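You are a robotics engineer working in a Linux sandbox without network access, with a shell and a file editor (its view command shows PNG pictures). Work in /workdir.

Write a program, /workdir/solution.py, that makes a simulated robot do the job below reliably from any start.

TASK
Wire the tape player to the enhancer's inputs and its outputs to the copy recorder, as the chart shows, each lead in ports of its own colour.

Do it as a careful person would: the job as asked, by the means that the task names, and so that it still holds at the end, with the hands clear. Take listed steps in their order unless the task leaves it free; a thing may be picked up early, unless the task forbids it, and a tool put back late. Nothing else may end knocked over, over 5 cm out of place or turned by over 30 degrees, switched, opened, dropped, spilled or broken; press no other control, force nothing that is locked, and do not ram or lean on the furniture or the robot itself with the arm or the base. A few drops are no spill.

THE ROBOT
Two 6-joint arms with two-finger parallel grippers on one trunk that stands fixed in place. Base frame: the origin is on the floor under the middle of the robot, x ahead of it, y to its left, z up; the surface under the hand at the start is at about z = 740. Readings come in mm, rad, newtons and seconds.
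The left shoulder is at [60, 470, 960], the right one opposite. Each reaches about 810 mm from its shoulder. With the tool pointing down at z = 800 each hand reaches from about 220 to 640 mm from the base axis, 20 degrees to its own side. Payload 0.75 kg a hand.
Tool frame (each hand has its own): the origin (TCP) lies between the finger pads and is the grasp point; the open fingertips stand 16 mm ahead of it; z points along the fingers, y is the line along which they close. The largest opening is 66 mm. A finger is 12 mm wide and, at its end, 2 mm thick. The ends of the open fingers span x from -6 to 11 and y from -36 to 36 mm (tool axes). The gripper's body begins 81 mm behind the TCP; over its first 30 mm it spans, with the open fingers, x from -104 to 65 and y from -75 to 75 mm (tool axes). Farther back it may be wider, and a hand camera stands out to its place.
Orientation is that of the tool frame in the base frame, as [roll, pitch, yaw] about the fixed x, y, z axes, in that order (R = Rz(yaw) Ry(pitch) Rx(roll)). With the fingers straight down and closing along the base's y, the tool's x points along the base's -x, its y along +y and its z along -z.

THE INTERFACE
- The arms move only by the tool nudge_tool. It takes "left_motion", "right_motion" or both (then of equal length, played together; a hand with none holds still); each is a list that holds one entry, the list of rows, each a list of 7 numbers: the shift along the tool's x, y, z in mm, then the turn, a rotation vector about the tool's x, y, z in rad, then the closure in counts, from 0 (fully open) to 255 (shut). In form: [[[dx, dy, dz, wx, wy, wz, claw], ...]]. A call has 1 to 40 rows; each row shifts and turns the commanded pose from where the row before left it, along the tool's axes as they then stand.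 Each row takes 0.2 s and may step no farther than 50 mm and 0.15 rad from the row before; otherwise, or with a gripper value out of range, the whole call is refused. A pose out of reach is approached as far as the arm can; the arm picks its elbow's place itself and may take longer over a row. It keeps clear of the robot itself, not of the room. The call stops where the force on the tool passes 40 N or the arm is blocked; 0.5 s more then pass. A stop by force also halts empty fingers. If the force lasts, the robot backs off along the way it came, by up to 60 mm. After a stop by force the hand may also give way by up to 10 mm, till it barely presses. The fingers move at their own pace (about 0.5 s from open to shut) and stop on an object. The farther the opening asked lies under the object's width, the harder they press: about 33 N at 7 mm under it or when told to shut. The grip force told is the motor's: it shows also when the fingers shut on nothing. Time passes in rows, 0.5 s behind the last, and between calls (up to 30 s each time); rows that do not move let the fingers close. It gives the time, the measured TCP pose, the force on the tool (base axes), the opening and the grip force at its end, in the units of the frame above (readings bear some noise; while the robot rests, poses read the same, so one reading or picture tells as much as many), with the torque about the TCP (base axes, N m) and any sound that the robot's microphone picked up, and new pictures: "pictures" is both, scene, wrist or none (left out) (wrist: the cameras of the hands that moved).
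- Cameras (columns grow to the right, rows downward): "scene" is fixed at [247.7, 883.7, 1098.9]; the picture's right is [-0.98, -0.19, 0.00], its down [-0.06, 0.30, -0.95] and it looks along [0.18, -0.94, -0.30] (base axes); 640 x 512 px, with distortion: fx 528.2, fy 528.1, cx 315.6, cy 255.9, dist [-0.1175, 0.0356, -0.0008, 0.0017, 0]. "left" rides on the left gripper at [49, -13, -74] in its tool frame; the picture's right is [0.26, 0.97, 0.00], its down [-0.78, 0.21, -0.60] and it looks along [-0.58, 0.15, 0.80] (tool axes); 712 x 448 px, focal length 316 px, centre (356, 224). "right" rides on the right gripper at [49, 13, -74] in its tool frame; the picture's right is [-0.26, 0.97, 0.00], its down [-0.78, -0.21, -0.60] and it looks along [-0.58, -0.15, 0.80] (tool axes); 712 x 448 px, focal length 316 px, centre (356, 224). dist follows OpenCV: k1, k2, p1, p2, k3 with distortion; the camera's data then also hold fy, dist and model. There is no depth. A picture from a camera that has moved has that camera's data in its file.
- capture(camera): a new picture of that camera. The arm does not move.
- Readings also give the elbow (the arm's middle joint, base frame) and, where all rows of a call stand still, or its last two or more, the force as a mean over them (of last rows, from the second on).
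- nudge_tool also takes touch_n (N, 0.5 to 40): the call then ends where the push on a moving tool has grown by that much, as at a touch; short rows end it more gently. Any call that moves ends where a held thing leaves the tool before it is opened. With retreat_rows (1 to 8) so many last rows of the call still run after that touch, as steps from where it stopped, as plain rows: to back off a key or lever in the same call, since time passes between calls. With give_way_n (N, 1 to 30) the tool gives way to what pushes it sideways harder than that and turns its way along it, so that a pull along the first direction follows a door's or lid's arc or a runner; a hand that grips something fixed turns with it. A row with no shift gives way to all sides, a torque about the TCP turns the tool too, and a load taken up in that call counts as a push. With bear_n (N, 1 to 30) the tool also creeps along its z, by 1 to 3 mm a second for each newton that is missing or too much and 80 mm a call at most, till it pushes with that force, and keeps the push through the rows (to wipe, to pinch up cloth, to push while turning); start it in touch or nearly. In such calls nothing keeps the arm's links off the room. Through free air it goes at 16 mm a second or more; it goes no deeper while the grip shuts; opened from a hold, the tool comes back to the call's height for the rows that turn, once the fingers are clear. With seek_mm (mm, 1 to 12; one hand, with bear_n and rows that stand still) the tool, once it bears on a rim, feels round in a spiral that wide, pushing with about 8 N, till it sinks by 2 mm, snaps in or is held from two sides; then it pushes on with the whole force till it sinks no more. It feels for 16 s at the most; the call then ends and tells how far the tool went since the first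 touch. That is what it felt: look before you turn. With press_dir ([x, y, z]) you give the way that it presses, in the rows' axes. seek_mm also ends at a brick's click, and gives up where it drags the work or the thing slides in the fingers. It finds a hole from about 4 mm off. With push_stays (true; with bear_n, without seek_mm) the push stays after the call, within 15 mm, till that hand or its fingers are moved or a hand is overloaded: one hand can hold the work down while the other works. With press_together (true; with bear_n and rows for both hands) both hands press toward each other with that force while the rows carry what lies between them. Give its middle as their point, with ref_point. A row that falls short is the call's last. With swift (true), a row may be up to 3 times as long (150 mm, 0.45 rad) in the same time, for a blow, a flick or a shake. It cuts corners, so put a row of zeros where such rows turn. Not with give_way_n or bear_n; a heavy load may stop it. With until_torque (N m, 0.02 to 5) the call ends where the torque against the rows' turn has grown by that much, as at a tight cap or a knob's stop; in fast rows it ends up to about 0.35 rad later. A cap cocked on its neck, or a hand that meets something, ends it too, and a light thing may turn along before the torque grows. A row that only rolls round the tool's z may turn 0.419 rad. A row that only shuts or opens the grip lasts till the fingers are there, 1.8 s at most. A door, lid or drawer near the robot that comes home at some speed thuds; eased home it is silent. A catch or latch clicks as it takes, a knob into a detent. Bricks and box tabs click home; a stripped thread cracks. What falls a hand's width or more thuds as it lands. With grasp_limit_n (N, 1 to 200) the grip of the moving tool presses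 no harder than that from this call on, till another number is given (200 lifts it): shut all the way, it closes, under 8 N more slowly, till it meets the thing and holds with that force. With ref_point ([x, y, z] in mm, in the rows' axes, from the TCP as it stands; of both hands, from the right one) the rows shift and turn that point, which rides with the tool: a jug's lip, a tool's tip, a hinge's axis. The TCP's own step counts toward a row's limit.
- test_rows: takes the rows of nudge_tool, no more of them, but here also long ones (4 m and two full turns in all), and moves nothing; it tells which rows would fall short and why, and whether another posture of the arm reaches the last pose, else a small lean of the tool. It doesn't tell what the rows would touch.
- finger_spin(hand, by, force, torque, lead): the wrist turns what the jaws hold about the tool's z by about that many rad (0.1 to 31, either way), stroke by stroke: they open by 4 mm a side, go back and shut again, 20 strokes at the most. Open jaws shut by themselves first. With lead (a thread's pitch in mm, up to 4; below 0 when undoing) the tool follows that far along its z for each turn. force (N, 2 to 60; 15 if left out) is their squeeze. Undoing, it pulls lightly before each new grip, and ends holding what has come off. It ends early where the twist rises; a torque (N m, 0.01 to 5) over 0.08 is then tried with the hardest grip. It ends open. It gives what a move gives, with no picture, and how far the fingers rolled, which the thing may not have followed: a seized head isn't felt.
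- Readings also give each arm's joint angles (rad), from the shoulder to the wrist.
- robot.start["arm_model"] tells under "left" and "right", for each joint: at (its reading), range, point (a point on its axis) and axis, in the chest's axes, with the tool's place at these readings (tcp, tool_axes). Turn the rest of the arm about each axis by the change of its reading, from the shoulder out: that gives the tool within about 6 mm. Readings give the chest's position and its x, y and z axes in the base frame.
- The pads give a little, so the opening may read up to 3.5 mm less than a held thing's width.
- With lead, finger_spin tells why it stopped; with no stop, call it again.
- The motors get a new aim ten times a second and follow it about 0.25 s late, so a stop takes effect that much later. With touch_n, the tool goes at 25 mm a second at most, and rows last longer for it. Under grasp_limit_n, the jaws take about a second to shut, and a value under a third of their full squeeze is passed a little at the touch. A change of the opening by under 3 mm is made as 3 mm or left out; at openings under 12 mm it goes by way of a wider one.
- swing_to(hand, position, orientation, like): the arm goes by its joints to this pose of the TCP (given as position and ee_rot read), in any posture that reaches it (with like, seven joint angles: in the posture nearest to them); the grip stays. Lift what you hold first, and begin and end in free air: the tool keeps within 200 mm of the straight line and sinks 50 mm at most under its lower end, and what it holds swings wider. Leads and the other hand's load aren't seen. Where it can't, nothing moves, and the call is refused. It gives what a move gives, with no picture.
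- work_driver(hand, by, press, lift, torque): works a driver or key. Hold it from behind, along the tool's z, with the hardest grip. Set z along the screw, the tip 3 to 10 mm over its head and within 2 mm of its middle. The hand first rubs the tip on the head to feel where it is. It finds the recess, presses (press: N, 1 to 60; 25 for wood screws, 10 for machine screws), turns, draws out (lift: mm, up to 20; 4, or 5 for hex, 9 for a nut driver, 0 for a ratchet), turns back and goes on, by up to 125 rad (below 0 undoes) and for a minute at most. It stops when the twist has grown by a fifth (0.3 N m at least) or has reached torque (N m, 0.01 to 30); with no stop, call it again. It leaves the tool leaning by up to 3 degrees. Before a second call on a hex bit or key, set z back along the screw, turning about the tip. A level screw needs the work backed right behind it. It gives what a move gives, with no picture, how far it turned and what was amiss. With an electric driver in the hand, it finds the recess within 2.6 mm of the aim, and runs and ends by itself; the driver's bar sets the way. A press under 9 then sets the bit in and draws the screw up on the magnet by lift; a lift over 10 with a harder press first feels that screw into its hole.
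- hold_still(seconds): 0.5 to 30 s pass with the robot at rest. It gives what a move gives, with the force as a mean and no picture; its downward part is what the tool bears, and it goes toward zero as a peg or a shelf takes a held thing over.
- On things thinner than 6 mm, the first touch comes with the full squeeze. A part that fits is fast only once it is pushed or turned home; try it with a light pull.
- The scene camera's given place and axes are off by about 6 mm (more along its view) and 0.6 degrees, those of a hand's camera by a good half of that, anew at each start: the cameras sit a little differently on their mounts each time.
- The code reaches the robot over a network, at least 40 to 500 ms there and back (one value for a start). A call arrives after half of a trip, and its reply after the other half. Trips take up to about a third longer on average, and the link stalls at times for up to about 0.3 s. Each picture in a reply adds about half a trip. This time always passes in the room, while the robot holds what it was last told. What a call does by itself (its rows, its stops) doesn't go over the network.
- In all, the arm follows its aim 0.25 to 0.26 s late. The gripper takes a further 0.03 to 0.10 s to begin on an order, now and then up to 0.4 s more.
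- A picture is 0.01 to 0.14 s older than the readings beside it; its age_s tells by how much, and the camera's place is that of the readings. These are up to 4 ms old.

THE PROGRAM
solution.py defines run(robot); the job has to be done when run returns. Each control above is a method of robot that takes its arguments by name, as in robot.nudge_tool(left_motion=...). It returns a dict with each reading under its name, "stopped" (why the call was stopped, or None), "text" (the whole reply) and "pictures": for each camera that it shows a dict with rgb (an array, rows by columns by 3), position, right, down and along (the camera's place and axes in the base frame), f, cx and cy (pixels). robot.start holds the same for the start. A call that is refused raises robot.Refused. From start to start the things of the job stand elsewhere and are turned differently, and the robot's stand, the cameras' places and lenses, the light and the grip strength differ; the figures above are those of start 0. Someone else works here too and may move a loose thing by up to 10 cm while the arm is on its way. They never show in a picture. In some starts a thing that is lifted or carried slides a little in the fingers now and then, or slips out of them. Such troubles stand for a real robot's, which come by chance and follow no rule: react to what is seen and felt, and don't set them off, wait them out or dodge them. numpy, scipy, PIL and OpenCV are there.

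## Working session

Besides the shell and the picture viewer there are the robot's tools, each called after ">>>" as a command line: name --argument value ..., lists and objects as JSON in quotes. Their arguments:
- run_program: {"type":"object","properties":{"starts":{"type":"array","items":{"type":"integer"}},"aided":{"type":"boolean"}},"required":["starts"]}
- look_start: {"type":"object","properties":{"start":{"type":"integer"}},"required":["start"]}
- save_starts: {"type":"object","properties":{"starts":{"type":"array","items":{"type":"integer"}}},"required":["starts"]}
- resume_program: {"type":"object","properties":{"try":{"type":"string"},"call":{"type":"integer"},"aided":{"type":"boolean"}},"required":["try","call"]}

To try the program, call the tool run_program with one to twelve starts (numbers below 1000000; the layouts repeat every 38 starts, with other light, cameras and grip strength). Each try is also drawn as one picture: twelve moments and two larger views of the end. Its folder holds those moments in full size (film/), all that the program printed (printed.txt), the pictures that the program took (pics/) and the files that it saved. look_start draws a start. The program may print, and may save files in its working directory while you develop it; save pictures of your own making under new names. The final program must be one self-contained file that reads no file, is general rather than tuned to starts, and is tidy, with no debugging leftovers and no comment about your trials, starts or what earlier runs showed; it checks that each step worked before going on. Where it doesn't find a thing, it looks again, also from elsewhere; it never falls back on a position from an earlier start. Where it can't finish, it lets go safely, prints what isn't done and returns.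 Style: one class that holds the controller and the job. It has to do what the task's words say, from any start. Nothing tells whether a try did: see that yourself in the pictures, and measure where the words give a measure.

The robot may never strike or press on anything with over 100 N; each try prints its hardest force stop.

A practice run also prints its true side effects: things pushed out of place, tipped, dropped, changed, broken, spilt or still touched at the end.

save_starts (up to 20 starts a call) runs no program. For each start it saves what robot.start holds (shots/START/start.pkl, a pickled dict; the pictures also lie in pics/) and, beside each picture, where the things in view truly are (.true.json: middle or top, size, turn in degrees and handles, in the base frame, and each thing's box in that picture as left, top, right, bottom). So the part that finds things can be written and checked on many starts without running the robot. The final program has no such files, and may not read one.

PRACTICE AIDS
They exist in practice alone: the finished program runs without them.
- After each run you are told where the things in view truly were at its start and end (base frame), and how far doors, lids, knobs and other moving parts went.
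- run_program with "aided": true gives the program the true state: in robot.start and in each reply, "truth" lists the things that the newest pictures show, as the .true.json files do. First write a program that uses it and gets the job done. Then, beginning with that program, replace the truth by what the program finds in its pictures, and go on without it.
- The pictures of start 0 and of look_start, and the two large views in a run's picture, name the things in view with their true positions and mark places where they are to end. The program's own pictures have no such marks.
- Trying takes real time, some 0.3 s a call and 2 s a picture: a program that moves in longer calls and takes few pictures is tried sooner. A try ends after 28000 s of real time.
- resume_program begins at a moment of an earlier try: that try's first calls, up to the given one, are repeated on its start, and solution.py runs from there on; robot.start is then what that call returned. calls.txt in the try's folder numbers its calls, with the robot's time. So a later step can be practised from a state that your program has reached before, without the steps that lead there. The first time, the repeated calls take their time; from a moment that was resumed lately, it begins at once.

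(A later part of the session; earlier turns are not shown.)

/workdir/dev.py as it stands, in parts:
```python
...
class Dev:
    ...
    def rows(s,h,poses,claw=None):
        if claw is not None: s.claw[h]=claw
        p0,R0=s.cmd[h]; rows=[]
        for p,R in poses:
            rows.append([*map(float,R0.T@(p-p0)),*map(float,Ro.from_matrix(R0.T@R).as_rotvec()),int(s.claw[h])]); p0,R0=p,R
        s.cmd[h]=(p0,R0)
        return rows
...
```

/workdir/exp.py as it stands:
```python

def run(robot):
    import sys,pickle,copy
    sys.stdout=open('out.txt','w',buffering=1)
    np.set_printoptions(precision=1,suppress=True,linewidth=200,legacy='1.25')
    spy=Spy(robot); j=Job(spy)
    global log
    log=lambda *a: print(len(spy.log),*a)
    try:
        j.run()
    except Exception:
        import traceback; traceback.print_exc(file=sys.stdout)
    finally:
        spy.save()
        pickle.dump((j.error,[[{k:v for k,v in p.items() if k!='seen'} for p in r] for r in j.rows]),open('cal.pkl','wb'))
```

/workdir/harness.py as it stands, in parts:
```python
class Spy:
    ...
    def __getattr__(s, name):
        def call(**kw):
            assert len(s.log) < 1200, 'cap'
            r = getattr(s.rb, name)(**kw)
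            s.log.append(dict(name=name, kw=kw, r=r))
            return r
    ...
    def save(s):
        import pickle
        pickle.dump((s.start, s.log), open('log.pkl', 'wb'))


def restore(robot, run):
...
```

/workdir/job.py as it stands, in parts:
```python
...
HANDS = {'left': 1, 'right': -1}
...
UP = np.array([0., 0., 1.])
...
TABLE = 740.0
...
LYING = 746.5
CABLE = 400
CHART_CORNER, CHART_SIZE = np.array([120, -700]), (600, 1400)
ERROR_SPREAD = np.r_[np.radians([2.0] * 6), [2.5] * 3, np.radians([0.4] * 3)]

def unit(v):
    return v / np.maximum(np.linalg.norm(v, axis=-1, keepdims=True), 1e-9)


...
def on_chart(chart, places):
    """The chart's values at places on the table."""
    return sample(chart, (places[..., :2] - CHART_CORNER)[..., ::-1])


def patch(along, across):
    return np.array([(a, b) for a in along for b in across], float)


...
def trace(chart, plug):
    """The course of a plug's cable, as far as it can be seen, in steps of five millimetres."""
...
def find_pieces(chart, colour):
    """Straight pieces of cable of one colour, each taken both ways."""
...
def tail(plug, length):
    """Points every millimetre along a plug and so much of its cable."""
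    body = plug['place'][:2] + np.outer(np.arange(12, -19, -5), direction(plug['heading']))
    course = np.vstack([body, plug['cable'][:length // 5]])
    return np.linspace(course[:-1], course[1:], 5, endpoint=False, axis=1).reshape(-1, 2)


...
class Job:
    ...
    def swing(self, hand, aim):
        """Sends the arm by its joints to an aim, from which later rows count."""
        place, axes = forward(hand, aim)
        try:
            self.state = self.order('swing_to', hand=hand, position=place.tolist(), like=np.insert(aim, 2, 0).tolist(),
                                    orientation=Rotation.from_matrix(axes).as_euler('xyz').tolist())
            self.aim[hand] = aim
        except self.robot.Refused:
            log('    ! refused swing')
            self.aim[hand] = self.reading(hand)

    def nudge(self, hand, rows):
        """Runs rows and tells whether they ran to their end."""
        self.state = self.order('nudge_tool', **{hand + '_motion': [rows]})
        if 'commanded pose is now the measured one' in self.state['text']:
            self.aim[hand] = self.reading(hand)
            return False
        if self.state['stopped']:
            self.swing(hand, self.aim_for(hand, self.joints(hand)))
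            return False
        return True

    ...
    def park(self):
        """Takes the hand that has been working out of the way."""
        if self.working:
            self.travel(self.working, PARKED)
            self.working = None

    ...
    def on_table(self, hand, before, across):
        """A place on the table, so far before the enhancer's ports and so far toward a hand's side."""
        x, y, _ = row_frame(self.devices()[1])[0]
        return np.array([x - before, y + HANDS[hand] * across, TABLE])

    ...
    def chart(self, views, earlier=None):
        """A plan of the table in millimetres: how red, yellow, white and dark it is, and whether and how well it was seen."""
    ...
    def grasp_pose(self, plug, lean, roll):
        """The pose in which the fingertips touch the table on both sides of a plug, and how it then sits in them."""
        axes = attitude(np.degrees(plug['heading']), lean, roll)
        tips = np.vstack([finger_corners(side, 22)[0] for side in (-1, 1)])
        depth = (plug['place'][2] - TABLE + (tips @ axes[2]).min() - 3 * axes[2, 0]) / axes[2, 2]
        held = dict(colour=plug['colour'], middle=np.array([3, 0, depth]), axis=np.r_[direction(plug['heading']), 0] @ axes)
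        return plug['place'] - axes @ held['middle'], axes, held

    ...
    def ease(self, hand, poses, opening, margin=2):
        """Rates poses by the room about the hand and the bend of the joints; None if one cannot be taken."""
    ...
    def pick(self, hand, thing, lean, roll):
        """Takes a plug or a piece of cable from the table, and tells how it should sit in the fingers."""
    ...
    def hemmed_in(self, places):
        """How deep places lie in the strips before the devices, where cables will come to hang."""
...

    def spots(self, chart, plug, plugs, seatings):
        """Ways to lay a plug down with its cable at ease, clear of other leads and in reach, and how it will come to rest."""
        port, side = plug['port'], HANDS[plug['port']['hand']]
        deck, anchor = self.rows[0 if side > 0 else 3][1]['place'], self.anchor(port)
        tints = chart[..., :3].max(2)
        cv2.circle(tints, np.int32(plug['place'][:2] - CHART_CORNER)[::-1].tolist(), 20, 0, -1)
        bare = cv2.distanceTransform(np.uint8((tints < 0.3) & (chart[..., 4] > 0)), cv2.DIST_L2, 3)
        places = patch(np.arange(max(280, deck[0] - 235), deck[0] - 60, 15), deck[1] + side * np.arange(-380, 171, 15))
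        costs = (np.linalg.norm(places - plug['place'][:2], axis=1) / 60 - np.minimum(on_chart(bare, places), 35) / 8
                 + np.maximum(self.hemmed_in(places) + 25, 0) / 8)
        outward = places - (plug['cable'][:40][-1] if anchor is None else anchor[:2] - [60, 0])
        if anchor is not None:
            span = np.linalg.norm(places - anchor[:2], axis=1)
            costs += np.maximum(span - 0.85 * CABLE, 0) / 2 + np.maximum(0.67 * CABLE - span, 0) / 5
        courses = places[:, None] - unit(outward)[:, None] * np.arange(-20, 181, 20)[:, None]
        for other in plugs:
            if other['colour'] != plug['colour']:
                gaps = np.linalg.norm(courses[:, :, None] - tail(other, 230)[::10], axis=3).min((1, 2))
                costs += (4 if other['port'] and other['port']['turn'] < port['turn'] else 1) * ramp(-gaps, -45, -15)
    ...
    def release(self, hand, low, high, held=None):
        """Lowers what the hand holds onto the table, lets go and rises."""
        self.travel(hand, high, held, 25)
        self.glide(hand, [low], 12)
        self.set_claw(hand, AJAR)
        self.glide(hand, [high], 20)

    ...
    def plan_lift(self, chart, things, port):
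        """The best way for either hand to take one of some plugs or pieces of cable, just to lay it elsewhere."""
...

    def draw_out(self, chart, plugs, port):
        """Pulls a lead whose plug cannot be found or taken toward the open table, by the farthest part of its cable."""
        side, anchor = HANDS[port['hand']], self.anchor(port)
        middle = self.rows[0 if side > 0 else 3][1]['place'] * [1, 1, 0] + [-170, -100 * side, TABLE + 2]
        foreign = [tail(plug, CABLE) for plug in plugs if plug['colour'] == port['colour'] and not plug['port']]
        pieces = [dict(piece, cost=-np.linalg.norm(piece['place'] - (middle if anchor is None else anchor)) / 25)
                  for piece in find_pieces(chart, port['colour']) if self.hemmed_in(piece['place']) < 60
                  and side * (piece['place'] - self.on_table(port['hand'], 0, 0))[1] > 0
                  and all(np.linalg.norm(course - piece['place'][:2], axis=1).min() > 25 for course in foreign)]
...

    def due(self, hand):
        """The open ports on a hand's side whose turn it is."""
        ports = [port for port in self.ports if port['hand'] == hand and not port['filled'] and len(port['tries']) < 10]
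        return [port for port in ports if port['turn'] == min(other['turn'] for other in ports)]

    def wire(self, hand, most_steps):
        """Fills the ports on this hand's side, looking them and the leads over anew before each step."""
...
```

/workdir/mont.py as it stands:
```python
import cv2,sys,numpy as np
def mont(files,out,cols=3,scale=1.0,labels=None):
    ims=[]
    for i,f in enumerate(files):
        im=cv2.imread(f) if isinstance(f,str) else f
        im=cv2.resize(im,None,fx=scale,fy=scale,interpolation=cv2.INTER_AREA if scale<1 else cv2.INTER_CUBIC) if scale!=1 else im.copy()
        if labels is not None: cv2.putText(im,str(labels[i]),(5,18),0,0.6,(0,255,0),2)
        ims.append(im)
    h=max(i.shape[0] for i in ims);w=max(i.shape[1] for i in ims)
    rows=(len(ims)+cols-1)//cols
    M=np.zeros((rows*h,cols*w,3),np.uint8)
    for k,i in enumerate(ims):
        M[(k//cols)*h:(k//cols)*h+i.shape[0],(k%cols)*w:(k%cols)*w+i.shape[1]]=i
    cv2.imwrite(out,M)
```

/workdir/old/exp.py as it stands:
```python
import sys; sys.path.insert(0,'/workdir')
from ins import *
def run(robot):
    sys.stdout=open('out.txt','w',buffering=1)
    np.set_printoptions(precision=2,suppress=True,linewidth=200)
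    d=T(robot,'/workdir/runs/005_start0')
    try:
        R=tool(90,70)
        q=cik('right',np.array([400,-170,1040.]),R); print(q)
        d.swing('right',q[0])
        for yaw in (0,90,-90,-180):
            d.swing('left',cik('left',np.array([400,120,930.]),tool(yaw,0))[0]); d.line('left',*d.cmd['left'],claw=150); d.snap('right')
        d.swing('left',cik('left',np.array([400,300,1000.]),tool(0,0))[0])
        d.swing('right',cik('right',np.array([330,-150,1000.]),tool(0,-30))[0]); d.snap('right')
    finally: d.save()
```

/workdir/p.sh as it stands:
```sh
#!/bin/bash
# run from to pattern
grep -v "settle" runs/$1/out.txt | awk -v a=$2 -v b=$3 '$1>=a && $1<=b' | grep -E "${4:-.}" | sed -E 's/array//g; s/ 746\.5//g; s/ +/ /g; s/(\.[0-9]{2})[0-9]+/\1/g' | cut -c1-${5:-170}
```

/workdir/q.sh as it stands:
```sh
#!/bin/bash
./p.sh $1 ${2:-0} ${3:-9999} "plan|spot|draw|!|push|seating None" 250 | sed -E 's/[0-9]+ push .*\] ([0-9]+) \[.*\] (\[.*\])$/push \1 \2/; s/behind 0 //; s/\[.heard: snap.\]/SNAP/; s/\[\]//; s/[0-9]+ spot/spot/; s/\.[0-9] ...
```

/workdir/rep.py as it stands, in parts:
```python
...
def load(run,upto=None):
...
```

View /workdir/runs/030_start118/film.png

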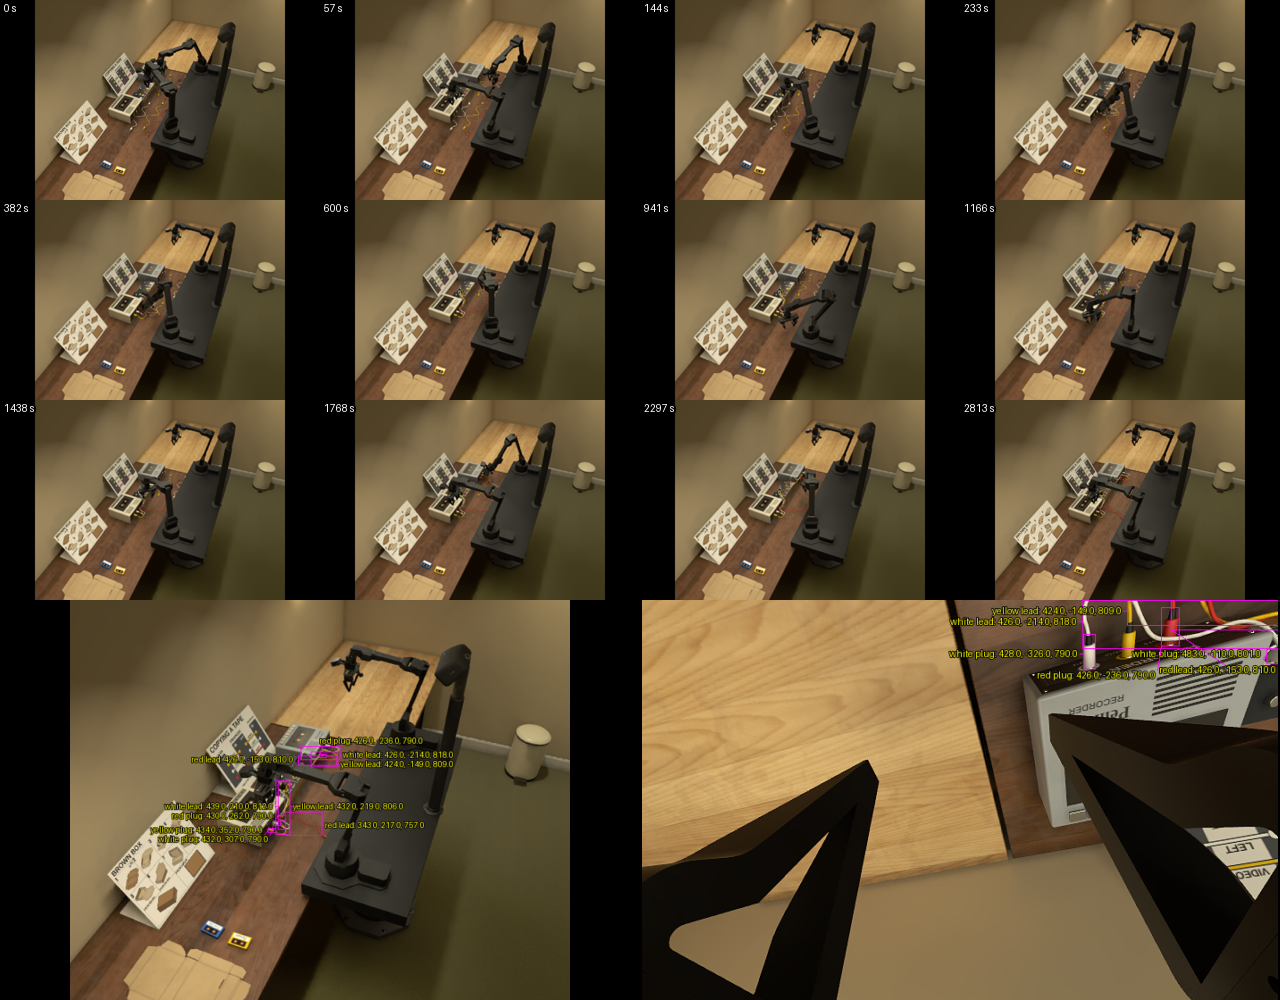

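```bash
cd /workdir; ls runs/030_start118 runs/030_start118/film; ls runs/030_start118/pics/*.png | wc -l; cat runs/030_start118/printed.txt; awk '{print $4}' runs/030_start118/calls.txt | sed 's/nudge_tool/n/; s/capture/C/; s/swing_to/S/' | tr -d '\n' | fold -w 100 | cat -n
```

```text
runs/030_start118:
calls.txt
film
film.png
pics
printed.txt
solution.py

runs/030_start118/film:
00_0s.png
01_57s.png
02_144s.png
03_233s.png
04_382s.png
05_600s.png
06_941s.png
07_1166s.png
08_1438s.png
09_1768s.png
10_2297s.png
11_2813s.png
429
Not done: the red port of the enhancer's inputs is empty.
     1	SSnCnCnCnnCnCnCnCnCnCnCnCnCnCnCnCnCnCnnCnCnCnCnCnCnCnCnCnCnCnCnCnCnCnCnCnnnnnnnnnnnnnnCnCnCnCnCnCnnn
     2	nnnnnCnCnnnnnnnnnnnnnnnCnCnCnCnCnCnnnnnnnnnCnCnnnnnnnnnnnnnCnCnCnCnCnCnCnnnnnnnnCnCnnnnnnnnnCnnnnnnn
     3	nnnnnnnCnCnCnCnCnCnnnnnnnnCnCnnnnnnnnnnnnnCnCnCnCnCnCnnnnnnnnCnCnnnnnnnnnnnnnCnCnCnCnCnCnnnnnnnnnnnn
     4	CnCnCnCnCnCnCnCnCnCnCnCnCnCnCnCnnnnnnnnnnnnCnCnCnCnCnCnCnCnCnCnCnCnCnCnCnCnnnnnnnnnnnnCnCnCnCnCnCnCn
     5	CnCnCnCnCnCnCnCnCnnnnnnnnnnnnnCnCnCnCnCnCnCnCnCnCnCnCnCnCnCnCnnnnnnnnnnnnCnCnCnCnCnCnCnCnCnCnCnCnCnC
     6	nCnCnnnnnnnnnnCnCnCnCnCnCnCnCnCnCnCnCnCnCnCnCnnnnnnnnnCnCnCnCnCnCnCnCnCnCnCnCnCnCnCnCnnnnnnnnnnnnCnC
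     7	nCnCnCnCnCnCnCnCnCnCnCnCnCnCnnnnnnnnnCnCnCnCnCnCnCnCnCnCnCnCnCnCnCnCnnnnnnnnnCnCnCnCnCnCnnCnCnCnCnCn
     8	CnnnnnnnnCnCnnnnnnnnnnnnnnnCnCnCnCnCnCnnnnnnnnCnCnnnnnnnnnnnnnnCnCnCnCnCnCnnnnnnnnnnnnnCnCnCnCnCnCnn
     9	nnnnnnCnCnnnnnnnnnnnnnCnCnCnCnCnCnnnnnnnnnnnnnCnCnCnCnCnCnnnnnnnnCnCnnnnnnnnnnnnnCnCnCnCnCnCnnnnnnnn
    10	CnCnnnnnnnnnnnnCnCnCnCnCnCnnnnnnnnnCnCnnnnnnnnnnnnnnCnCnCnCnCnCnnCnCnCnCnCnCnCnCnCnCnCnCnCnCnCnCnnnn
    11	nnnnnCnCnCnCnCnCnCnCnCnCnCnCnCnCnCnCnnnnnnnnnCnCnCnCnCnCnCnCnCnCnCnCnCnCnCnCnnnnnnnnnCnCnCnCnCnCnCnC
    12	nCnCnCnCnCnCnCnCnnnnnnnnnnnnCnCnCnCnCnCnCnCnCnCnCnCnCnCnCnCnnnnnnnnnnnnnCnCnCnCnCnCnCnCnCnCnCnCnCnCn
    13	CnCnnnnnnnnnnnnCnCnCnCnCnCnCnCnCnCnCnCnCnCnCnCnnnnnnnnnnnnCnCnCnCnCnCnCnCnCnCnCnCnCnCnCnCnnnnnnnnnnn
    14	n
```

```bash
cd /workdir && ls runs/030_start118/pics | sed -n '1,8p;200,206p' ; cat > vp.py <<'E'
import sys,glob,cv2,numpy as np
from mont import mont
run=sys.argv[1]; F={int(f.split('/')[-1].split('_')[0]):f for f in glob.glob(f'runs/{run}/pics/*.png')}
ids=[int(a) for a in sys.argv[2].split(',')]
mont([(255*(cv2.imread(F[i])/255.)**.7).astype('uint8') for i in ids],'v/a.png',int(sys.argv[3]) if len(sys.argv)>3 else 3,float(sys.argv[4]) if len(sys.argv)>4 else 0.7,ids)
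E
python3 - <<'E'
import glob,json
calls=[l.split() for l in open('/workdir/runs/030_start118/calls.txt')]
caps=[int(c[0]) for c in calls if c[3]=='capture']
F=sorted(glob.glob('/workdir/runs/030_start118/pics/*.json'),key=lambda f:int(f.split('/')[-1].split('_')[0]))[3:]
print(len(caps),len(F))
prev=0
for c,n,f in zip(caps,caps[1:]+[9999],F):
    if n-c>4: 
        j=json.load(open(f)); print(c,n-c,f.split('/')[-1][:-5],[round(x) for x in j['position']],end=' | ')
E
```

```text
000_left.json
000_left.png
000_right.json
000_right.png
000_scene.json
000_scene.png
005_left.json
005_left.png
1159_left.png
115_left.json
115_left.png
1161_left.json
1161_left.png
1163_left.json
1163_left.png
426 426
72 15 090_left [397, 193, 933] | 97 9 120_left [417, 362, 978] | 108 16 132_left [312, 284, 831] | 134 10 162_left [325, 367, 929] | 146 14 175_left [317, 332, 828] | 172 9 204_left [266, 426, 930] | 183 10 216_left [309, 244, 818] | 193 15 226_left [310, 245, 822] | 218 9 253_left [328, 129, 934] | 229 14 265_left [457, 148, 930] | 253 9 291_left [276, 140, 934] | 264 14 303_left [456, 108, 930] | 288 13 329_left [296, 264, 924] | 331 13 375_left [280, 111, 927] | 374 13 420_left [193, 270, 927] | 417 14 465_left [279, 251, 924] | 461 13 511_left [277, 246, 925] | 504 11 556_left [186, 169, 972] | 545 10 599_left [200, 203, 926] | 585 13 640_left [219, 229, 927] | 628 10 685_left [183, 138, 973] | 668 10 726_left [200, 177, 928] | 701 9 760_right [377, -307, 924] | 712 16 771_right [301, -255, 819] | 738 9 798_right [275, -280, 925] | 749 15 809_right [295, -216, 821] | 774 14 835_right [227, -326, 974] | 798 9 859_right [301, -334, 925] | 809 14 870_right [308, -297, 825] | 833 14 895_right [217, -142, 976] | 857 9 919_right [302, -100, 928] | 868 14 931_right [452, -122, 932] |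 892 9 955_right [264, -46, 925] | 903 13 966_right [451, -77, 933] | 926 10 990_right [332, -62, 926] | 938 15 1002_right [438, -32, 929] | 996 10 1061_left [184, 144, 974] | 1036 10 1102_left [196, 177, 928] | 1076 10 1143_left [331, 204, 926] | 1116 13 1183_left [276, 233, 926] | 1159 14 1227_left [325, 154, 906] | 1203 13 1272_left [199, 182, 928] | 1246 13 1316_left [294, 189, 928] | 1289 8710 1359_left [186, 242, 978] | 
```

```bash
cd /workdir && python3 vp.py 030_start118 90,120,329,375,420,465,511,556,599,685,1143,1359 3 0.7
```

```text
(no output)
```

View /workdir/v/a.png

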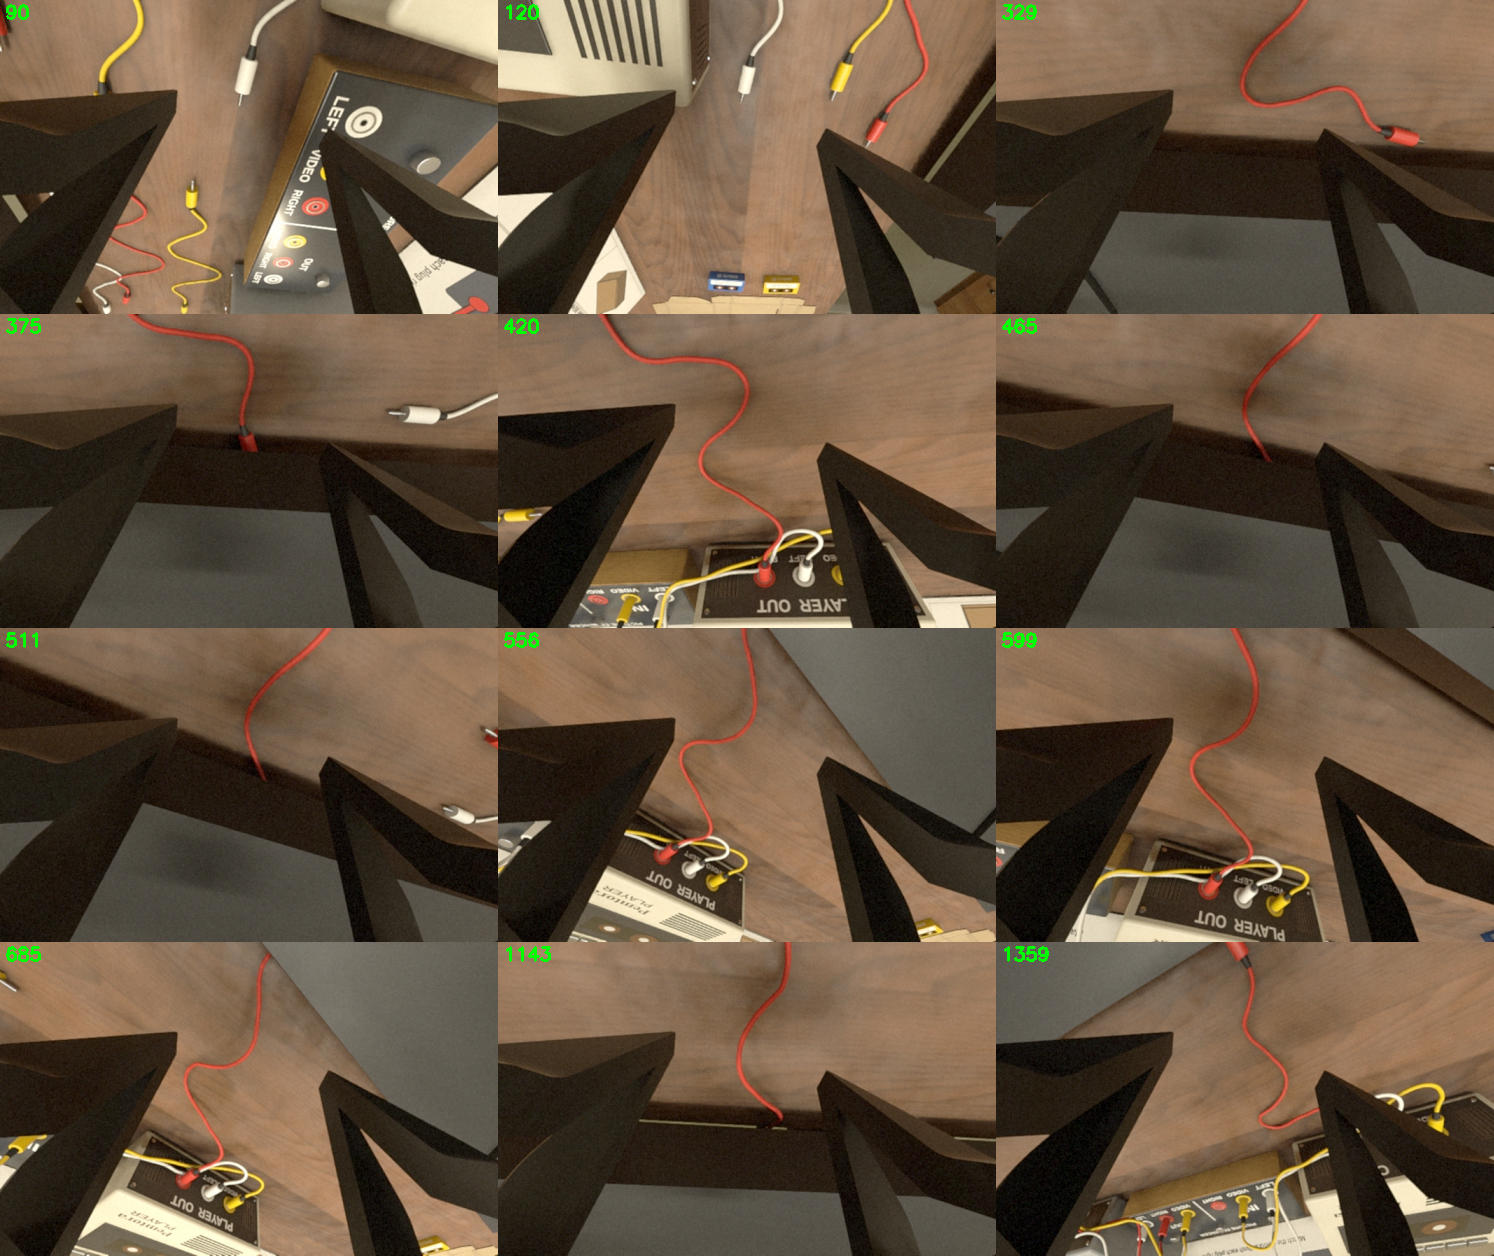

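```bash
cd /workdir && cat job.py harness.py exp.py | sed 's/len(s.log) < 1200/len(s.log) < 430/' > solution.py && python3 -m py_compile solution.py && echo ok
```

```text
ok
```

>>> run_program --starts '[118]' --aided false

```text
start 118: the program ran to its end; ended at 858 s after 430 calls; force stops 0; side effects: dub left2 lead b is still touched; picture: runs/031_start118/film.png
truly, at the start (base frame, mm): red lead middle [244.0, 311.0, 742.0]; red plug middle [256.0, 484.0, 746.0], turned 161.0 degrees; red plug middle [217.0, 138.0, 746.0], turned 162.0 degrees; yellow lead middle [307.0, 254.0, 742.0]; yellow plug middle [316.0, 427.0, 746.0], turned 159.0 degrees; yellow plug middle [282.0, 80.0, 746.0], turned 164.0 degrees; white lead middle [416.0, 305.0, 742.0]; white plug middle [416.0, 478.0, 746.0], turned 159.0 degrees; white plug middle [398.0, 131.0, 746.0], turned 169.0 degrees; white lead middle [213.0, -218.0, 742.0]; red lead middle [281.0, -167.0, 743.0]; red plug middle [284.0, 6.0, 746.0], turned 13.0 degrees; red plug middle [250.0, -336.0, 746.0], turned -11.0 degrees; yellow lead middle [369.0, -191.0, 742.0]; yellow plug middle [362.0, -16.0, 746.0], turned 14.0 degrees; yellow plug middle [363.0, -364.0, 746.0], turned 9.0 degrees
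truly, at the end (base frame, mm): red lead middle [432.0, 151.0, 811.0]; red plug middle [430.0, 262.0, 790.0], turned 87.0 degrees; red plug middle [483.0, 40.0, 801.0], turned 179.0 degrees; yellow lead middle [423.0, 233.0, 807.0]; yellow plug middle [434.0, 352.0, 790.0], turned 87.0 degrees; yellow plug middle [483.0, 85.0, 801.0], turned -24.0 degrees; white lead middle [423.0, 209.0, 803.0]; white plug middle [432.0, 307.0, 790.0], turned 87.0 degrees; white plug middle [483.0, 130.0, 801.0], turned 161.0 degrees; white lead middle [205.0, -194.0, 824.0]; white plug middle [215.0, -341.0, 912.0], turned -143.0 degrees; red lead middle [309.0, -150.0, 756.0]; red plug middle [284.0, 8.0, 747.0], turned -2.0 degrees; red plug middle [426.0, -236.0, 790.0], turned 91.0 degrees; yellow lead middle [340.0, -182.0, 755.0]; yellow plug middle [361.0, -17.0, 747.0], turned -12.0 degrees
```

```bash
cd /workdir && ./q.sh 031_start118; grep -n "plugs" runs/031_start118/out.txt | cut -c1-230 | head -12; python3 vp.py 030_start118 269,271,273,275,277,318,320,322,324,326,331,342 4 0.52; ls runs/030_start118/pics/*.png | sed 's/.*\///' | sort -n | awk -F_ '$1>300 && $1<380' | tr '\n' ' '
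```

```text
68 left white enh [405 132] 38 0 0 shift spot -3 ('left', 8) [355. 74] -108 -105 5
91 left white deck [422 443] 36 -20 0 shift spot -3 ('left', 8) [370. 449] 72 83 11
114 left yellow deck [323 422. ] 16 42 0 direct push 16 SNAP
149 left red deck [263 481] 14 37 0 direct push 19 SNAP
186 left white deck [369 446] 10 32 0 direct push 16 SNAP
224 left white enh [355. 87] 7 42 0 direct push 13 SNAP
263 left yellow enh [318 48] 16 37 0 direct push 10 SNAP
298 left red enh [202 90] 13 42 0 direct push 13 SNAP
348 right yellow deck [ 365 -363. ] 45 42 0 direct push 16 SNAP
383 right red deck [ 254 -332 ] 14 42 -7 direct push 16 SNAP
419 right white deck [ 208 -395 ] 0 10 -21 shift spot -3 ('right', 8) [ 295. -397 ] -90 -82 11
3:68 plugs 34 w(423,475,85;22,318;0.00) w(214,-44,90;78,-214;0.00) r(223,137,264;79,297;0.00) y(323,423,83;81,255;0.00) y(288,82,264;81,236;0.00) r(289,3,88;81,-162;0.00) r(263,481,84;79,305;0.00) y(368,-19,88;81,-184;0.00) r(253,
14:91 plugs 40 r(223,136,264;80,295;0.00) w(422,443,76;81,274;0.00) w(214,-45,90;24,-205;0.00) w(354,76,255;55,232;0.00) y(323,422,84;81,255;0.00) y(288,81,265;81,236;0.00) r(289,2,88;80,-164;0.00) r(263,481,81;80,304;0.00) y(368,
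25:114 plugs 46 r(224,138,263;79,296;0.00) w(369,445,72;81,281;0.00) w(214,-45,91;24,-206;0.00) w(358,80,270;81,236;0.00) y(323,422,83;81,254;0.00) y(288,81,264;81,236;0.00) r(289,1,88;81,-164;0.00) y(368,-21,88;81,-185;0.00) r(25
42:149 plugs 54 w(368,445,73;81,282;0.00) r(223,137,263;79,296;0.00) w(358,80,270;81,238;0.00) y(288,80,268;78,239;0.00) w(214,-46,90;77,-216;0.00) r(289,1,88;81,-163;0.00) y(369,-21,88;81,-186;0.00) r(263,481,85;79,305;0.00) r(25
60:186 plugs 62 w(369,446,73;81,282;0.00) w(358,79,270;81,234;0.00) r(207,114,276;74,256;0.00) w(214,-44,90;78,-216;0.00) y(288,81,268;78,239;0.00) r(289,2,88;81,-164;0.00) y(368,-20,88;81,-183;0.00) r(252,-338,264;81,-185;0.00) w
80:224 plugs 70 w(355,87,293;49,234;0.00) y(287,81,268;79,235;0.00) w(214,-44,90;76,-215;0.00) r(288,2,88;80,-162;0.00) r(207,114,273;74,248;0.00) y(367,-19,88;81,-185;0.00) r(252,-333,264;81,-183;0.00) w(206,-395,266;81,-228;0.00
102:263 plugs 78 w(214,-45,90;77,-215;0.00) r(289,2,88;81,-164;0.00) y(318,48,232;38,170;0.00) r(202,90,200;55,167;0.00) y(367,-20,88;81,-186;0.00) r(252,-335,265;81,-184;0.00) w(206,-397,266;81,-230;0.00) y(364,-363,273;81,-216;0
121:298 plugs 86 w(215,-45,91;77,-212;0.00) r(289,2,89;79,-160;0.00) r(202,90,200;77,164;0.00) y(368,-20,88;81,-184;0.00) r(253,-329,264;79,-176;0.00) w(207,-391,267;81,-223;0.00) y(364,-357,274;81,-215;0.00)
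143:348 plugs 100 w(207,-395,267;79,232;0.00) w(213,-42,91;79,217;0.00) y(365,-362,269;81,218;0.00) r(254,-334,259;81,188;0.00) r(291,5,88;81,166;0.00) y(367,-18,89;81,187;0.00)
161:383 plugs 108 w(213,-42,91;25,206;0.00) w(207,-394,267;79,233;0.00) y(366,-17,69;81,173;0.00) r(254,-332,259;81,186;0.00) r(290,4,88;81,167;0.00)
180:419 plugs 116 w(213,-43,91;78,218;0.00) w(208,-395,267;78,233;0.00) y(365,-18,69;81,175;0.00) r(290,6,82;74,157;0.00)
197:    self.take_step(step, chart, plugs)
301_left.png 303_left.png 318_left.png 320_left.png 322_left.png 324_left.png 326_left.png 329_left.png 342_left.png 344_left.png 347_left.png 349_left.png 351_left.png 353_left.png 355_left.png 357_left.png 359_left.png 362_left.png 364_left.png 366_left.png 368_left.png 370_left.png 372_left.png 375_left.png Traceback (most recent call last):
  File "/workdir/vp.py", line 5, in <module>
    mont([(255*(cv2.imread(F[i])/255.)**.7).astype('uint8') for i in ids],'v/a.png',int(sys.argv[3]) if len(sys.argv)>3 else 3,float(sys.argv[4]) if len(sys.argv)>4 else 0.7,ids)
                           ~^^^
KeyError: 269
```

```bash
cd /workdir && cat > exp_res.py <<'E'

def run(robot):
    import pickle
    j, spy = restore(robot, '031_start118')
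    global log
    log=lambda *a: print(len(spy.log),*a)
    for p in j.ports:
        p['filled'] = p['hand'] == 'left' and not (p['colour'] == 'red' and p['axis'][2])
        p['seen'] = []
    j.working = 'left'
    try:
        j.wire('left', 7)
        j.park()
        log('filled', [int(p['filled']) for p in j.ports])
    except Exception:
        import traceback, sys; traceback.print_exc(file=sys.stdout)
    finally:
        spy.save()
E
cat job.py harness.py exp_res.py > solution.py && python3 -m py_compile solution.py && echo ok
```

```text
ok
```

>>> resume_program --try "030_start118" --call 276 --aided false

```text
start 118: the program ran to its end; ended at 1284 s after 279 calls; force stops 0; side effects: none; picture: runs/032_start118/film.png
truly, at the start (base frame, mm): red lead middle [244.0, 311.0, 742.0]; red plug middle [256.0, 484.0, 746.0], turned 161.0 degrees; red plug middle [217.0, 138.0, 746.0], turned 162.0 degrees; yellow lead middle [307.0, 254.0, 742.0]; yellow plug middle [316.0, 427.0, 746.0], turned 159.0 degrees; yellow plug middle [282.0, 80.0, 746.0], turned 164.0 degrees; white lead middle [416.0, 305.0, 742.0]; white plug middle [416.0, 478.0, 746.0], turned 159.0 degrees; white plug middle [398.0, 131.0, 746.0], turned 169.0 degrees; white lead middle [213.0, -218.0, 742.0]; red lead middle [281.0, -167.0, 743.0]; red plug middle [284.0, 6.0, 746.0], turned 13.0 degrees; red plug middle [250.0, -336.0, 746.0], turned -11.0 degrees; yellow lead middle [369.0, -191.0, 742.0]; yellow plug middle [362.0, -16.0, 746.0], turned 14.0 degrees; yellow plug middle [363.0, -364.0, 746.0], turned 9.0 degrees
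truly, at the end (base frame, mm): red lead middle [269.0, 229.0, 766.0]; red plug middle [430.0, 262.0, 790.0], turned 87.0 degrees; yellow lead middle [428.0, 217.0, 806.0]; yellow plug middle [434.0, 352.0, 790.0], turned 87.0 degrees; white lead middle [438.0, 210.0, 813.0]; white plug middle [432.0, 307.0, 790.0], turned 87.0 degrees; red lead middle [281.0, -167.0, 743.0]; red plug middle [284.0, 6.0, 746.0], turned 13.0 degrees; yellow lead middle [369.0, -191.0, 742.0]; yellow plug middle [362.0, -16.0, 746.0], turned 14.0 degrees; tape player middle [553.0, 302.0, 792.0], turned -93.0 degrees; copy recorder middle [548.0, -278.0, 792.0], turned -89.0 degrees
```

```bash
cd /workdir && grep -v settle runs/032_start118/out.txt | grep -v '^[0-9]* plugs' | cut -c1-170 | head -60; grep plugs runs/032_start118/out.txt | head -2 | cut -c1-250
```

```text
4   check 27 1 [(1, 0), (1, 0), (0, 1)]
12 draw left red [240. 257. 742.] 170 15 0 78
14  near cable 32 [(array([-7.,  0.,  0.]), 10, -9), (array([ 4., -1.,  0.]), -10, -4), (array([15., -6.,  0.]), -20, -16)]
14   grasp 9.0 roll 0 skew 0 [ 0.8  0.4  2.2  0.2  0.8 -2.8]
18   down 0.5 [-3.3, 2.9, 15.3]
20   shut [-0.6, 0.8, 7.0] width 2.6
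27   check 33 1 [(1, 0), (1, 0), (0, 1)]
55 draw left red [220.  99. 742.] 170 15 0 72
57  near cable 48 [(array([-17.,  -1.,   0.]), 10, -17), (array([-2., -1.,  0.]), 0, -2), (array([17., -5.,  0.]), 0, -20), (array([10., -3.,  0.]), 10, -10), (array([23.
57   grasp 9.1 roll 0 skew 0 [ 1.1  0.6  1.7  0.3  0.9 -2.4]
61   down -0.2 [-0.4, 2.0, 11.4]
63   shut [-1.2, 3.0, 4.9] width 2.6
70   check 49 1 [(1, 0), (1, 0), (0, 1)]
98 draw left red [267. 253. 742.] 330 -15 0 60
100  near cable 64 [(array([-18.,   6.,   0.]), -330, -20), (array([-15.,   7.,   0.]), 10, -25), (array([-6.,  4.,  0.]), 0, -7), (array([-12.,   7.,   0.]), 0, -25), (a
100   grasp 9.2 roll 0 skew 0 [0.8 0.5 2.1 0.1 0.8 0.2]
104   down 0.2 [-1.5, 0.3, 12.9]
106   shut [2.6, -0.1, 4.0] width 2.3
113   check 65 1 [(1, 0), (1, 0), (0, 1)]
141 draw left red [236. 234. 742.] 30 -15 0 50
143  near cable 80 [(array([-13.,  -7.,   0.]), 30, -15), (array([-12.,  -4.,   0.]), 30, -13), (array([-11.,  -5.,   0.]), 20, -12), (array([0., 7., 0.]), 0, -7), (array
143   grasp 8.7 roll 0 skew 0 [0.7 0.4 2.3 0.5 0.6 0.9]
147   down 0.1 [-1.3, 2.5, 14.9]
149   shut [-0.5, 0.1, 7.2] width 2.3
156   check 81 1 [(1, 0), (1, 0), (0, 1)]
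184 draw left red [238. 220. 742.] 30 -15 0 40
186  near cable 96 [(array([-20., -11.,   0.]), 30, -23), (array([-14.,   0.,   0.]), 20, -14), (array([-11.,   4.,   0.]), 20, -12), (array([-1., 13.,  0.]), 10, -13), (
186   grasp 5.5 roll 4 skew -20 [0.8 0.4 2.2 0.4 0.7 1. ]
190   down 0.4 [-1.4, 2.3, 11.8]
192   shut [-1.0, 0.2, 2.4] width 0.0
196   check 97 1 [(1, 0), (1, 0), (0, 1)]
224 draw left red [246. 224. 742.] 20 -15 0 46
226  near cable 112 [(array([-23.,  -8.,   0.]), 30, -24), (array([-20.,  -4.,   0.]), 30, -20), (array([-7.,  7.,  0.]), 10, -10), (array([-6.,  5.,  0.]), 10, -8), (arr
226   grasp 8.8 roll 0 skew 0 [0.7 0.4 2.3 0.4 0.6 0.9]
230   down 0.5 [-1.7, 3.1, 19.0]
232   shut [-2.2, 2.4, 11.9] width 0.0
236   check 113 1 [(1, 0), (1, 0), (0, 1)]
264 draw left red [256. 226. 742.] 10 -15 0 48
266  near cable 128 [(array([-17.,   2.,   0.]), 20, -17), (array([-17.,   4.,   0.]), 20, -18), (array([-15.,   3.,   0.]), 20, -15), (array([-13.,   4.,   0.]), 20, -14
266   grasp 9.2 roll 0 skew 0 [0.7 0.5 2.1 0.3 0.7 0.6]
270   down 0.1 [-2.2, 2.1, 14.5]
272   shut [-1.3, 3.4, 7.7] width 1.7
278 filled [1, 1, 1, 1, 1, 0, 0, 0, 0, 0, 0, 0]
12 plugs 31 w(214,-45,90;77,-215;0.00) r(198,106,257;72,240;0.00) r(289,2,88;80,-162;0.00) y(368,-20,88;81,-184;0.00) r(251,-333,264;80,-182;0.00) w(205,-396,267;81,-229;0.00) y(364,-363,272;81,-217;0.00)
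35 plugs 37 w(214,-44,90;77,-215;0.00) r(289,2,88;81,-161;0.00) r(252,-332,265;81,-181;0.00) y(368,-19,88;81,-183;0.00) y(364,-360,273;81,-215;0.00) w(206,-394,267;81,-227;0.00)
```

```bash
cd /workdir && grep -H ' draw \|no plan' runs/02[3-9]_*/out.txt | sed 's/runs.//; s/.out.txt//' | cut -c1-110 | awk -F: '{c[$1]++; if (c[$1]<=3) print}' | head -50; python3 - <<'E'
import pickle,glob,numpy as np
xs=[]
for d in sorted(glob.glob('runs/02[6-9]_*')):
    try: err,rows=pickle.load(open(d+'/cal.pkl','rb'))
    except Exception as e: continue
    if rows: xs.append((int(d.split('start')[1])%38,round(rows[0][1]['place'][0]),round(rows[1][1]['place'][0]),round(rows[3][1]['place'][0])))
print(sorted(dict((x[0],x) for x in xs).values(),key=lambda x:x[1]))
E
```

```text
024_start45:630 no plan
026_start58:778 no plan
026_start58:792 no plan
026_start60:565 no plan
027_start61:355 draw right yellow [ 333. -145.  742.] 130 0 0 80
027_start61:402 draw left yellow [312. -88. 742.] 60 -15 0 100
027_start61:667 no plan
027_start64:606 draw right red [ 257. -287.  742.] 10 -15 0 66
027_start64:651 draw right red [ 253. -256.  742.] 170 15 0 54
027_start65:371 draw left yellow [224. 343. 742.] 160 15 0 56
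027_start65:403 draw left yellow [234. 338. 742.] 320 -15 0 56
027_start65:435 draw left yellow [284. 286. 742.] 20 -15 0 54
027_start67:626 draw left red [272.  82. 742.] 10 0 0 68
028_start60:639 draw right yellow [ 464. -673.  742.] 40 0 0 260
028_start60:727 draw right yellow [ 455. -678.  742.] 50 0 0 214
028_start60:787 draw right yellow [ 465. -663.  742.] 50 0 0 192
029_start81:240 draw left red [275. 113. 742.] 70 0 0 80
029_start81:283 draw left red [232. 305. 742.] 170 15 0 86
029_start83:320 draw right yellow [ 406. -177.  742.] 20 0 0 64
029_start89:289 draw right white [ 344. -435.  742.] 310 0 0 82
[(5, 429, 458, 434), (23, 436, 469, 443), (13, 440, 462, 428), (24, 448, 446, 442), (27, 450, 497, 443), (4, 451, 491, 444), (17, 466, 531, 499), (30, 470, 532, 500), (15, 477, 527, 491), (16, 479, 522, 508), (26, 483, 523, 493), (31, 483, 518, 481), (18, 484, 502, 480), (34, 485, 535, 493), (2, 488, 543, 488), (7, 488, 533, 495), (35, 494, 507, 484), (8, 494, 527, 490), (10, 496, 507, 506), (6, 497, 518, 498), (21, 498, 517, 502), (19, 528, 566, 540), (14, 529, 588, 537), (22, 530, 594, 550), (1, 533, 568, 537), (37, 533, 587, 548), (20, 534, 596, 546), (25, 539, 562, 527), (36, 539, 589, 538), (11, 541, 583, 544), (32, 541, 568, 547), (28, 545, 587, 534), (29, 545, 613, 536), (9, 546, 580, 533), (3, 546, 547, 556), (12, 549, 581, 550), (33, 552, 586, 550), (0, 553, 567, 530)]
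```

```bash
cd /workdir && cat > ed31.py <<'E'
s=open('job.py').read()
def rep(a,b):
    global s
    assert s.count(a)==1,(s.count(a),a)
    s=s.replace(a,b)
rep('''    def spots(self, chart, plug, plugs, seatings):
''','''    def open_table(self, hand):
        """A grid of places on the table before a hand's deck and the enhancer."""
        x, y, _ = self.rows[0 if hand == 'left' else 3][1]['place']
        return patch(np.arange(max(NEAREST, x - 235), x - 60, 15), y + HANDS[hand] * np.arange(-380, 171, 15))

    def clutter(self, chart, thing, places):
        """How ill places suit a thing that is to be laid there: close to leads, to the devices or to the stand."""
        tints = chart[..., :3].max(2)
        cv2.circle(tints, np.int32(thing['place'][:2] - CHART_CORNER)[::-1].tolist(), 20, 0, -1)
        bare = cv2.distanceTransform(np.uint8((tints < 0.3) & (chart[..., 4] > 0)), cv2.DIST_L2, 3)
        return (np.maximum(self.hemmed_in(places) + 25, 0) + np.maximum(NEAREST - places[:, 0], 0)
                - np.minimum(on_chart(bare, places), 35)) / 8

    def spots(self, chart, plug, plugs, seatings):
''')
a=s.index("        deck, anchor = self.rows[0 if side > 0 else 3][1]['place'], self.anchor(port)\n")
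b=s.index("        outward = places - (plug['cable']")
s=s[:a]+'''        places, anchor = self.open_table(port['hand']), self.anchor(port)
        costs = np.linalg.norm(places - plug['place'][:2], axis=1) / 60 + self.clutter(chart, plug, places)
'''+s[b:]
rep("CABLE = 400\n","CABLE = 400\nNEAREST = 280\n")
a=s.index("    def draw_out(self")
b=s.index("    def due(self")
s=s[:a]+'''    def plan_drag(self, chart, plan, port, other_end):
        """Postures for laying a piece of cable down so that the lead's loose end is dragged onto the open table."""
        piece, places, anchor = plan['thing'], self.open_table(port['hand']), self.anchor(port)
        course = max((trace(chart, dict(piece, heading=piece['heading'] + flip)) for flip in (0, np.pi)),
                     key=lambda course: np.linalg.norm(course[-1] - other_end[:2]))
        end, onward = course[-1], course[0] - piece['place'][:2]
        if anchor is not None:
            places = places[np.linalg.norm(places - anchor[:2], axis=1) < np.linalg.norm(piece['place'] - anchor) + 30]
        if not places.size:
            return None
        drags = np.clip(np.linalg.norm(places - end, axis=1) - 4.5 * len(course) - 18, 0, 130)
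        costs = (np.linalg.norm(places - piece['place'][:2], axis=1) / 60 - drags / 12 + self.clutter(chart, piece, places)
                 + self.clutter(chart, piece, end + drags[:, None] * unit(places - end)))
        for goal, share in product(places[np.argsort(costs)[:60]], (1, 0)):
            swerve = np.angle(complex(*(end - goal)) / complex(*onward))
            place, axes, _ = self.grasp_pose(dict(piece, place=np.r_[goal, TABLE + 2],
                                                  heading=piece['heading'] + share * np.clip(swerve, -1.2, 1.2)), plan['lean'], 0)
            laying = self.ease(plan['hand'], [(place + rise * UP, axes) for rise in (5, 50)], 29, 6)
            if laying and np.abs(laying['postures'][0] - plan['postures'][0]).max() < 2.5:
                log('  drag end', end, len(course), 'goal', goal, round(np.degrees(swerve)), share)
                return laying['postures']
        return None

    def draw_out(self, chart, plugs, port):
        """Drags a lead whose plug cannot be found or taken onto the open table, by its cable, as near that plug as can be."""
        hand = port['hand']
        alike = [plug for plug in plugs if plug['colour'] == port['colour'] and plug['port'] is not port]
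        other_end = self.anchor(port)
        if other_end is None:
            other_end = next((plug['place'] for plug in alike if plug['port']), self.on_table(hand, 200, 170))
        foreign = [tail(plug, CABLE) for plug in alike if not plug['port']]
        pieces = [dict(piece, cost=-np.linalg.norm(piece['place'] - other_end) / 25)
                  for piece in find_pieces(chart, port['colour']) if self.hemmed_in(piece['place']) < 60
                  and HANDS[hand] * (piece['place'] - self.on_table(hand, 0, 0))[1] > 0
                  and all(np.linalg.norm(course - piece['place'][:2], axis=1).min() > 25 for course in foreign)]
        plan = self.plan_lift(chart, pieces, port)
        port['tries'] += ['draw'] * (1 if plan else 4)
        if plan is None:
            return
        log('draw', plan['hand'], port['colour'], plan['thing']['place'], round(np.degrees(plan['thing']['heading'])), plan['lean'], plan['roll'], len(pieces), 'other', other_end)
        laying = self.plan_drag(chart, plan, port, other_end)
        held = None if laying is None else self.pick(plan['hand'], plan['thing'], plan['lean'], plan['roll'])
        if held is None:
            self.missed.append(plan['thing']['place'])
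        else:
            self.release(plan['hand'], *laying, held)

'''+s[b:]
open('job.py','w').write(s)
E
python3 ed31.py && cat > exp_res.py <<'E'

def run(robot):
    import pickle
    j, spy = restore(robot, 'RUN')
    global log
    log=lambda *a: print(len(spy.log),*a)
    for p in j.ports:
        p['filled'] = p['hand'] == 'HAND' or OTHER
        p['seen'] = []
    j.working = 'HAND'; j.unchecked.add('HAND')
    try:
        j.wire('HAND', STEPS)
        j.park()
        log('filled', [int(p['filled']) for p in j.ports])
    except Exception:
        import traceback, sys; traceback.print_exc(file=sys.stdout)
    finally:
        spy.save()
E
cat > mkres.sh <<'E'
#!/bin/bash
cat job.py harness.py > solution.py
sed "s/RUN/$1/; s/'HAND'/'$2'/g; s/OTHER/$3/; s/STEPS/$4/" exp_res.py >> solution.py
python3 -m py_compile solution.py && echo ok
E
chmod +x mkres.sh; ./mkres.sh 031_start118 left False 5
```

```text
ok
```

>>> resume_program --try "030_start118" --call 276 --aided false

```text
start 118: the program ran to its end; ended at 835 s after 127 calls; force stops 0; side effects: none; picture: runs/033_start118/film.png
truly, at the start (base frame, mm): red lead middle [244.0, 311.0, 742.0]; red plug middle [256.0, 484.0, 746.0], turned 161.0 degrees; red plug middle [217.0, 138.0, 746.0], turned 162.0 degrees; yellow lead middle [307.0, 254.0, 742.0]; yellow plug middle [316.0, 427.0, 746.0], turned 159.0 degrees; yellow plug middle [282.0, 80.0, 746.0], turned 164.0 degrees; white lead middle [416.0, 305.0, 742.0]; white plug middle [416.0, 478.0, 746.0], turned 159.0 degrees; white plug middle [398.0, 131.0, 746.0], turned 169.0 degrees; white lead middle [213.0, -218.0, 742.0]; red lead middle [281.0, -167.0, 743.0]; red plug middle [284.0, 6.0,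 746.0], turned 13.0 degrees; red plug middle [250.0, -336.0, 746.0], turned -11.0 degrees; yellow lead middle [369.0, -191.0, 742.0]; yellow plug middle [362.0, -16.0, 746.0], turned 14.0 degrees; yellow plug middle [363.0, -364.0, 746.0], turned 9.0 degrees
truly, at the end (base frame, mm): red lead middle [433.0, 149.0, 813.0]; red plug middle [430.0, 262.0, 790.0], turned 87.0 degrees; red plug middle [483.0, 40.0, 801.0], turned -173.0 degrees; yellow lead middle [429.0, 218.0, 807.0]; yellow plug middle [434.0, 352.0, 790.0], turned 87.0 degrees; yellow plug middle [483.0, 85.0, 801.0], turned -180.0 degrees; white lead middle [438.0, 210.0, 813.0]; white plug middle [432.0, 307.0, 790.0], turned 87.0 degrees; white plug middle [483.0, 130.0, 801.0], turned -176.0 degrees; red lead middle [281.0, -167.0, 743.0]; red plug middle [284.0, 6.0, 746.0], turned 13.0 degrees; yellow lead middle [369.0, -191.0, 742.0]; yellow plug middle [362.0, -16.0, 746.0], turned 14.0 degrees; tape player middle [553.0, 302.0, 792.0], turned -93.0 degrees; copy recorder middle [548.0, -278.0, 792.0], turned -89.0 degrees
```

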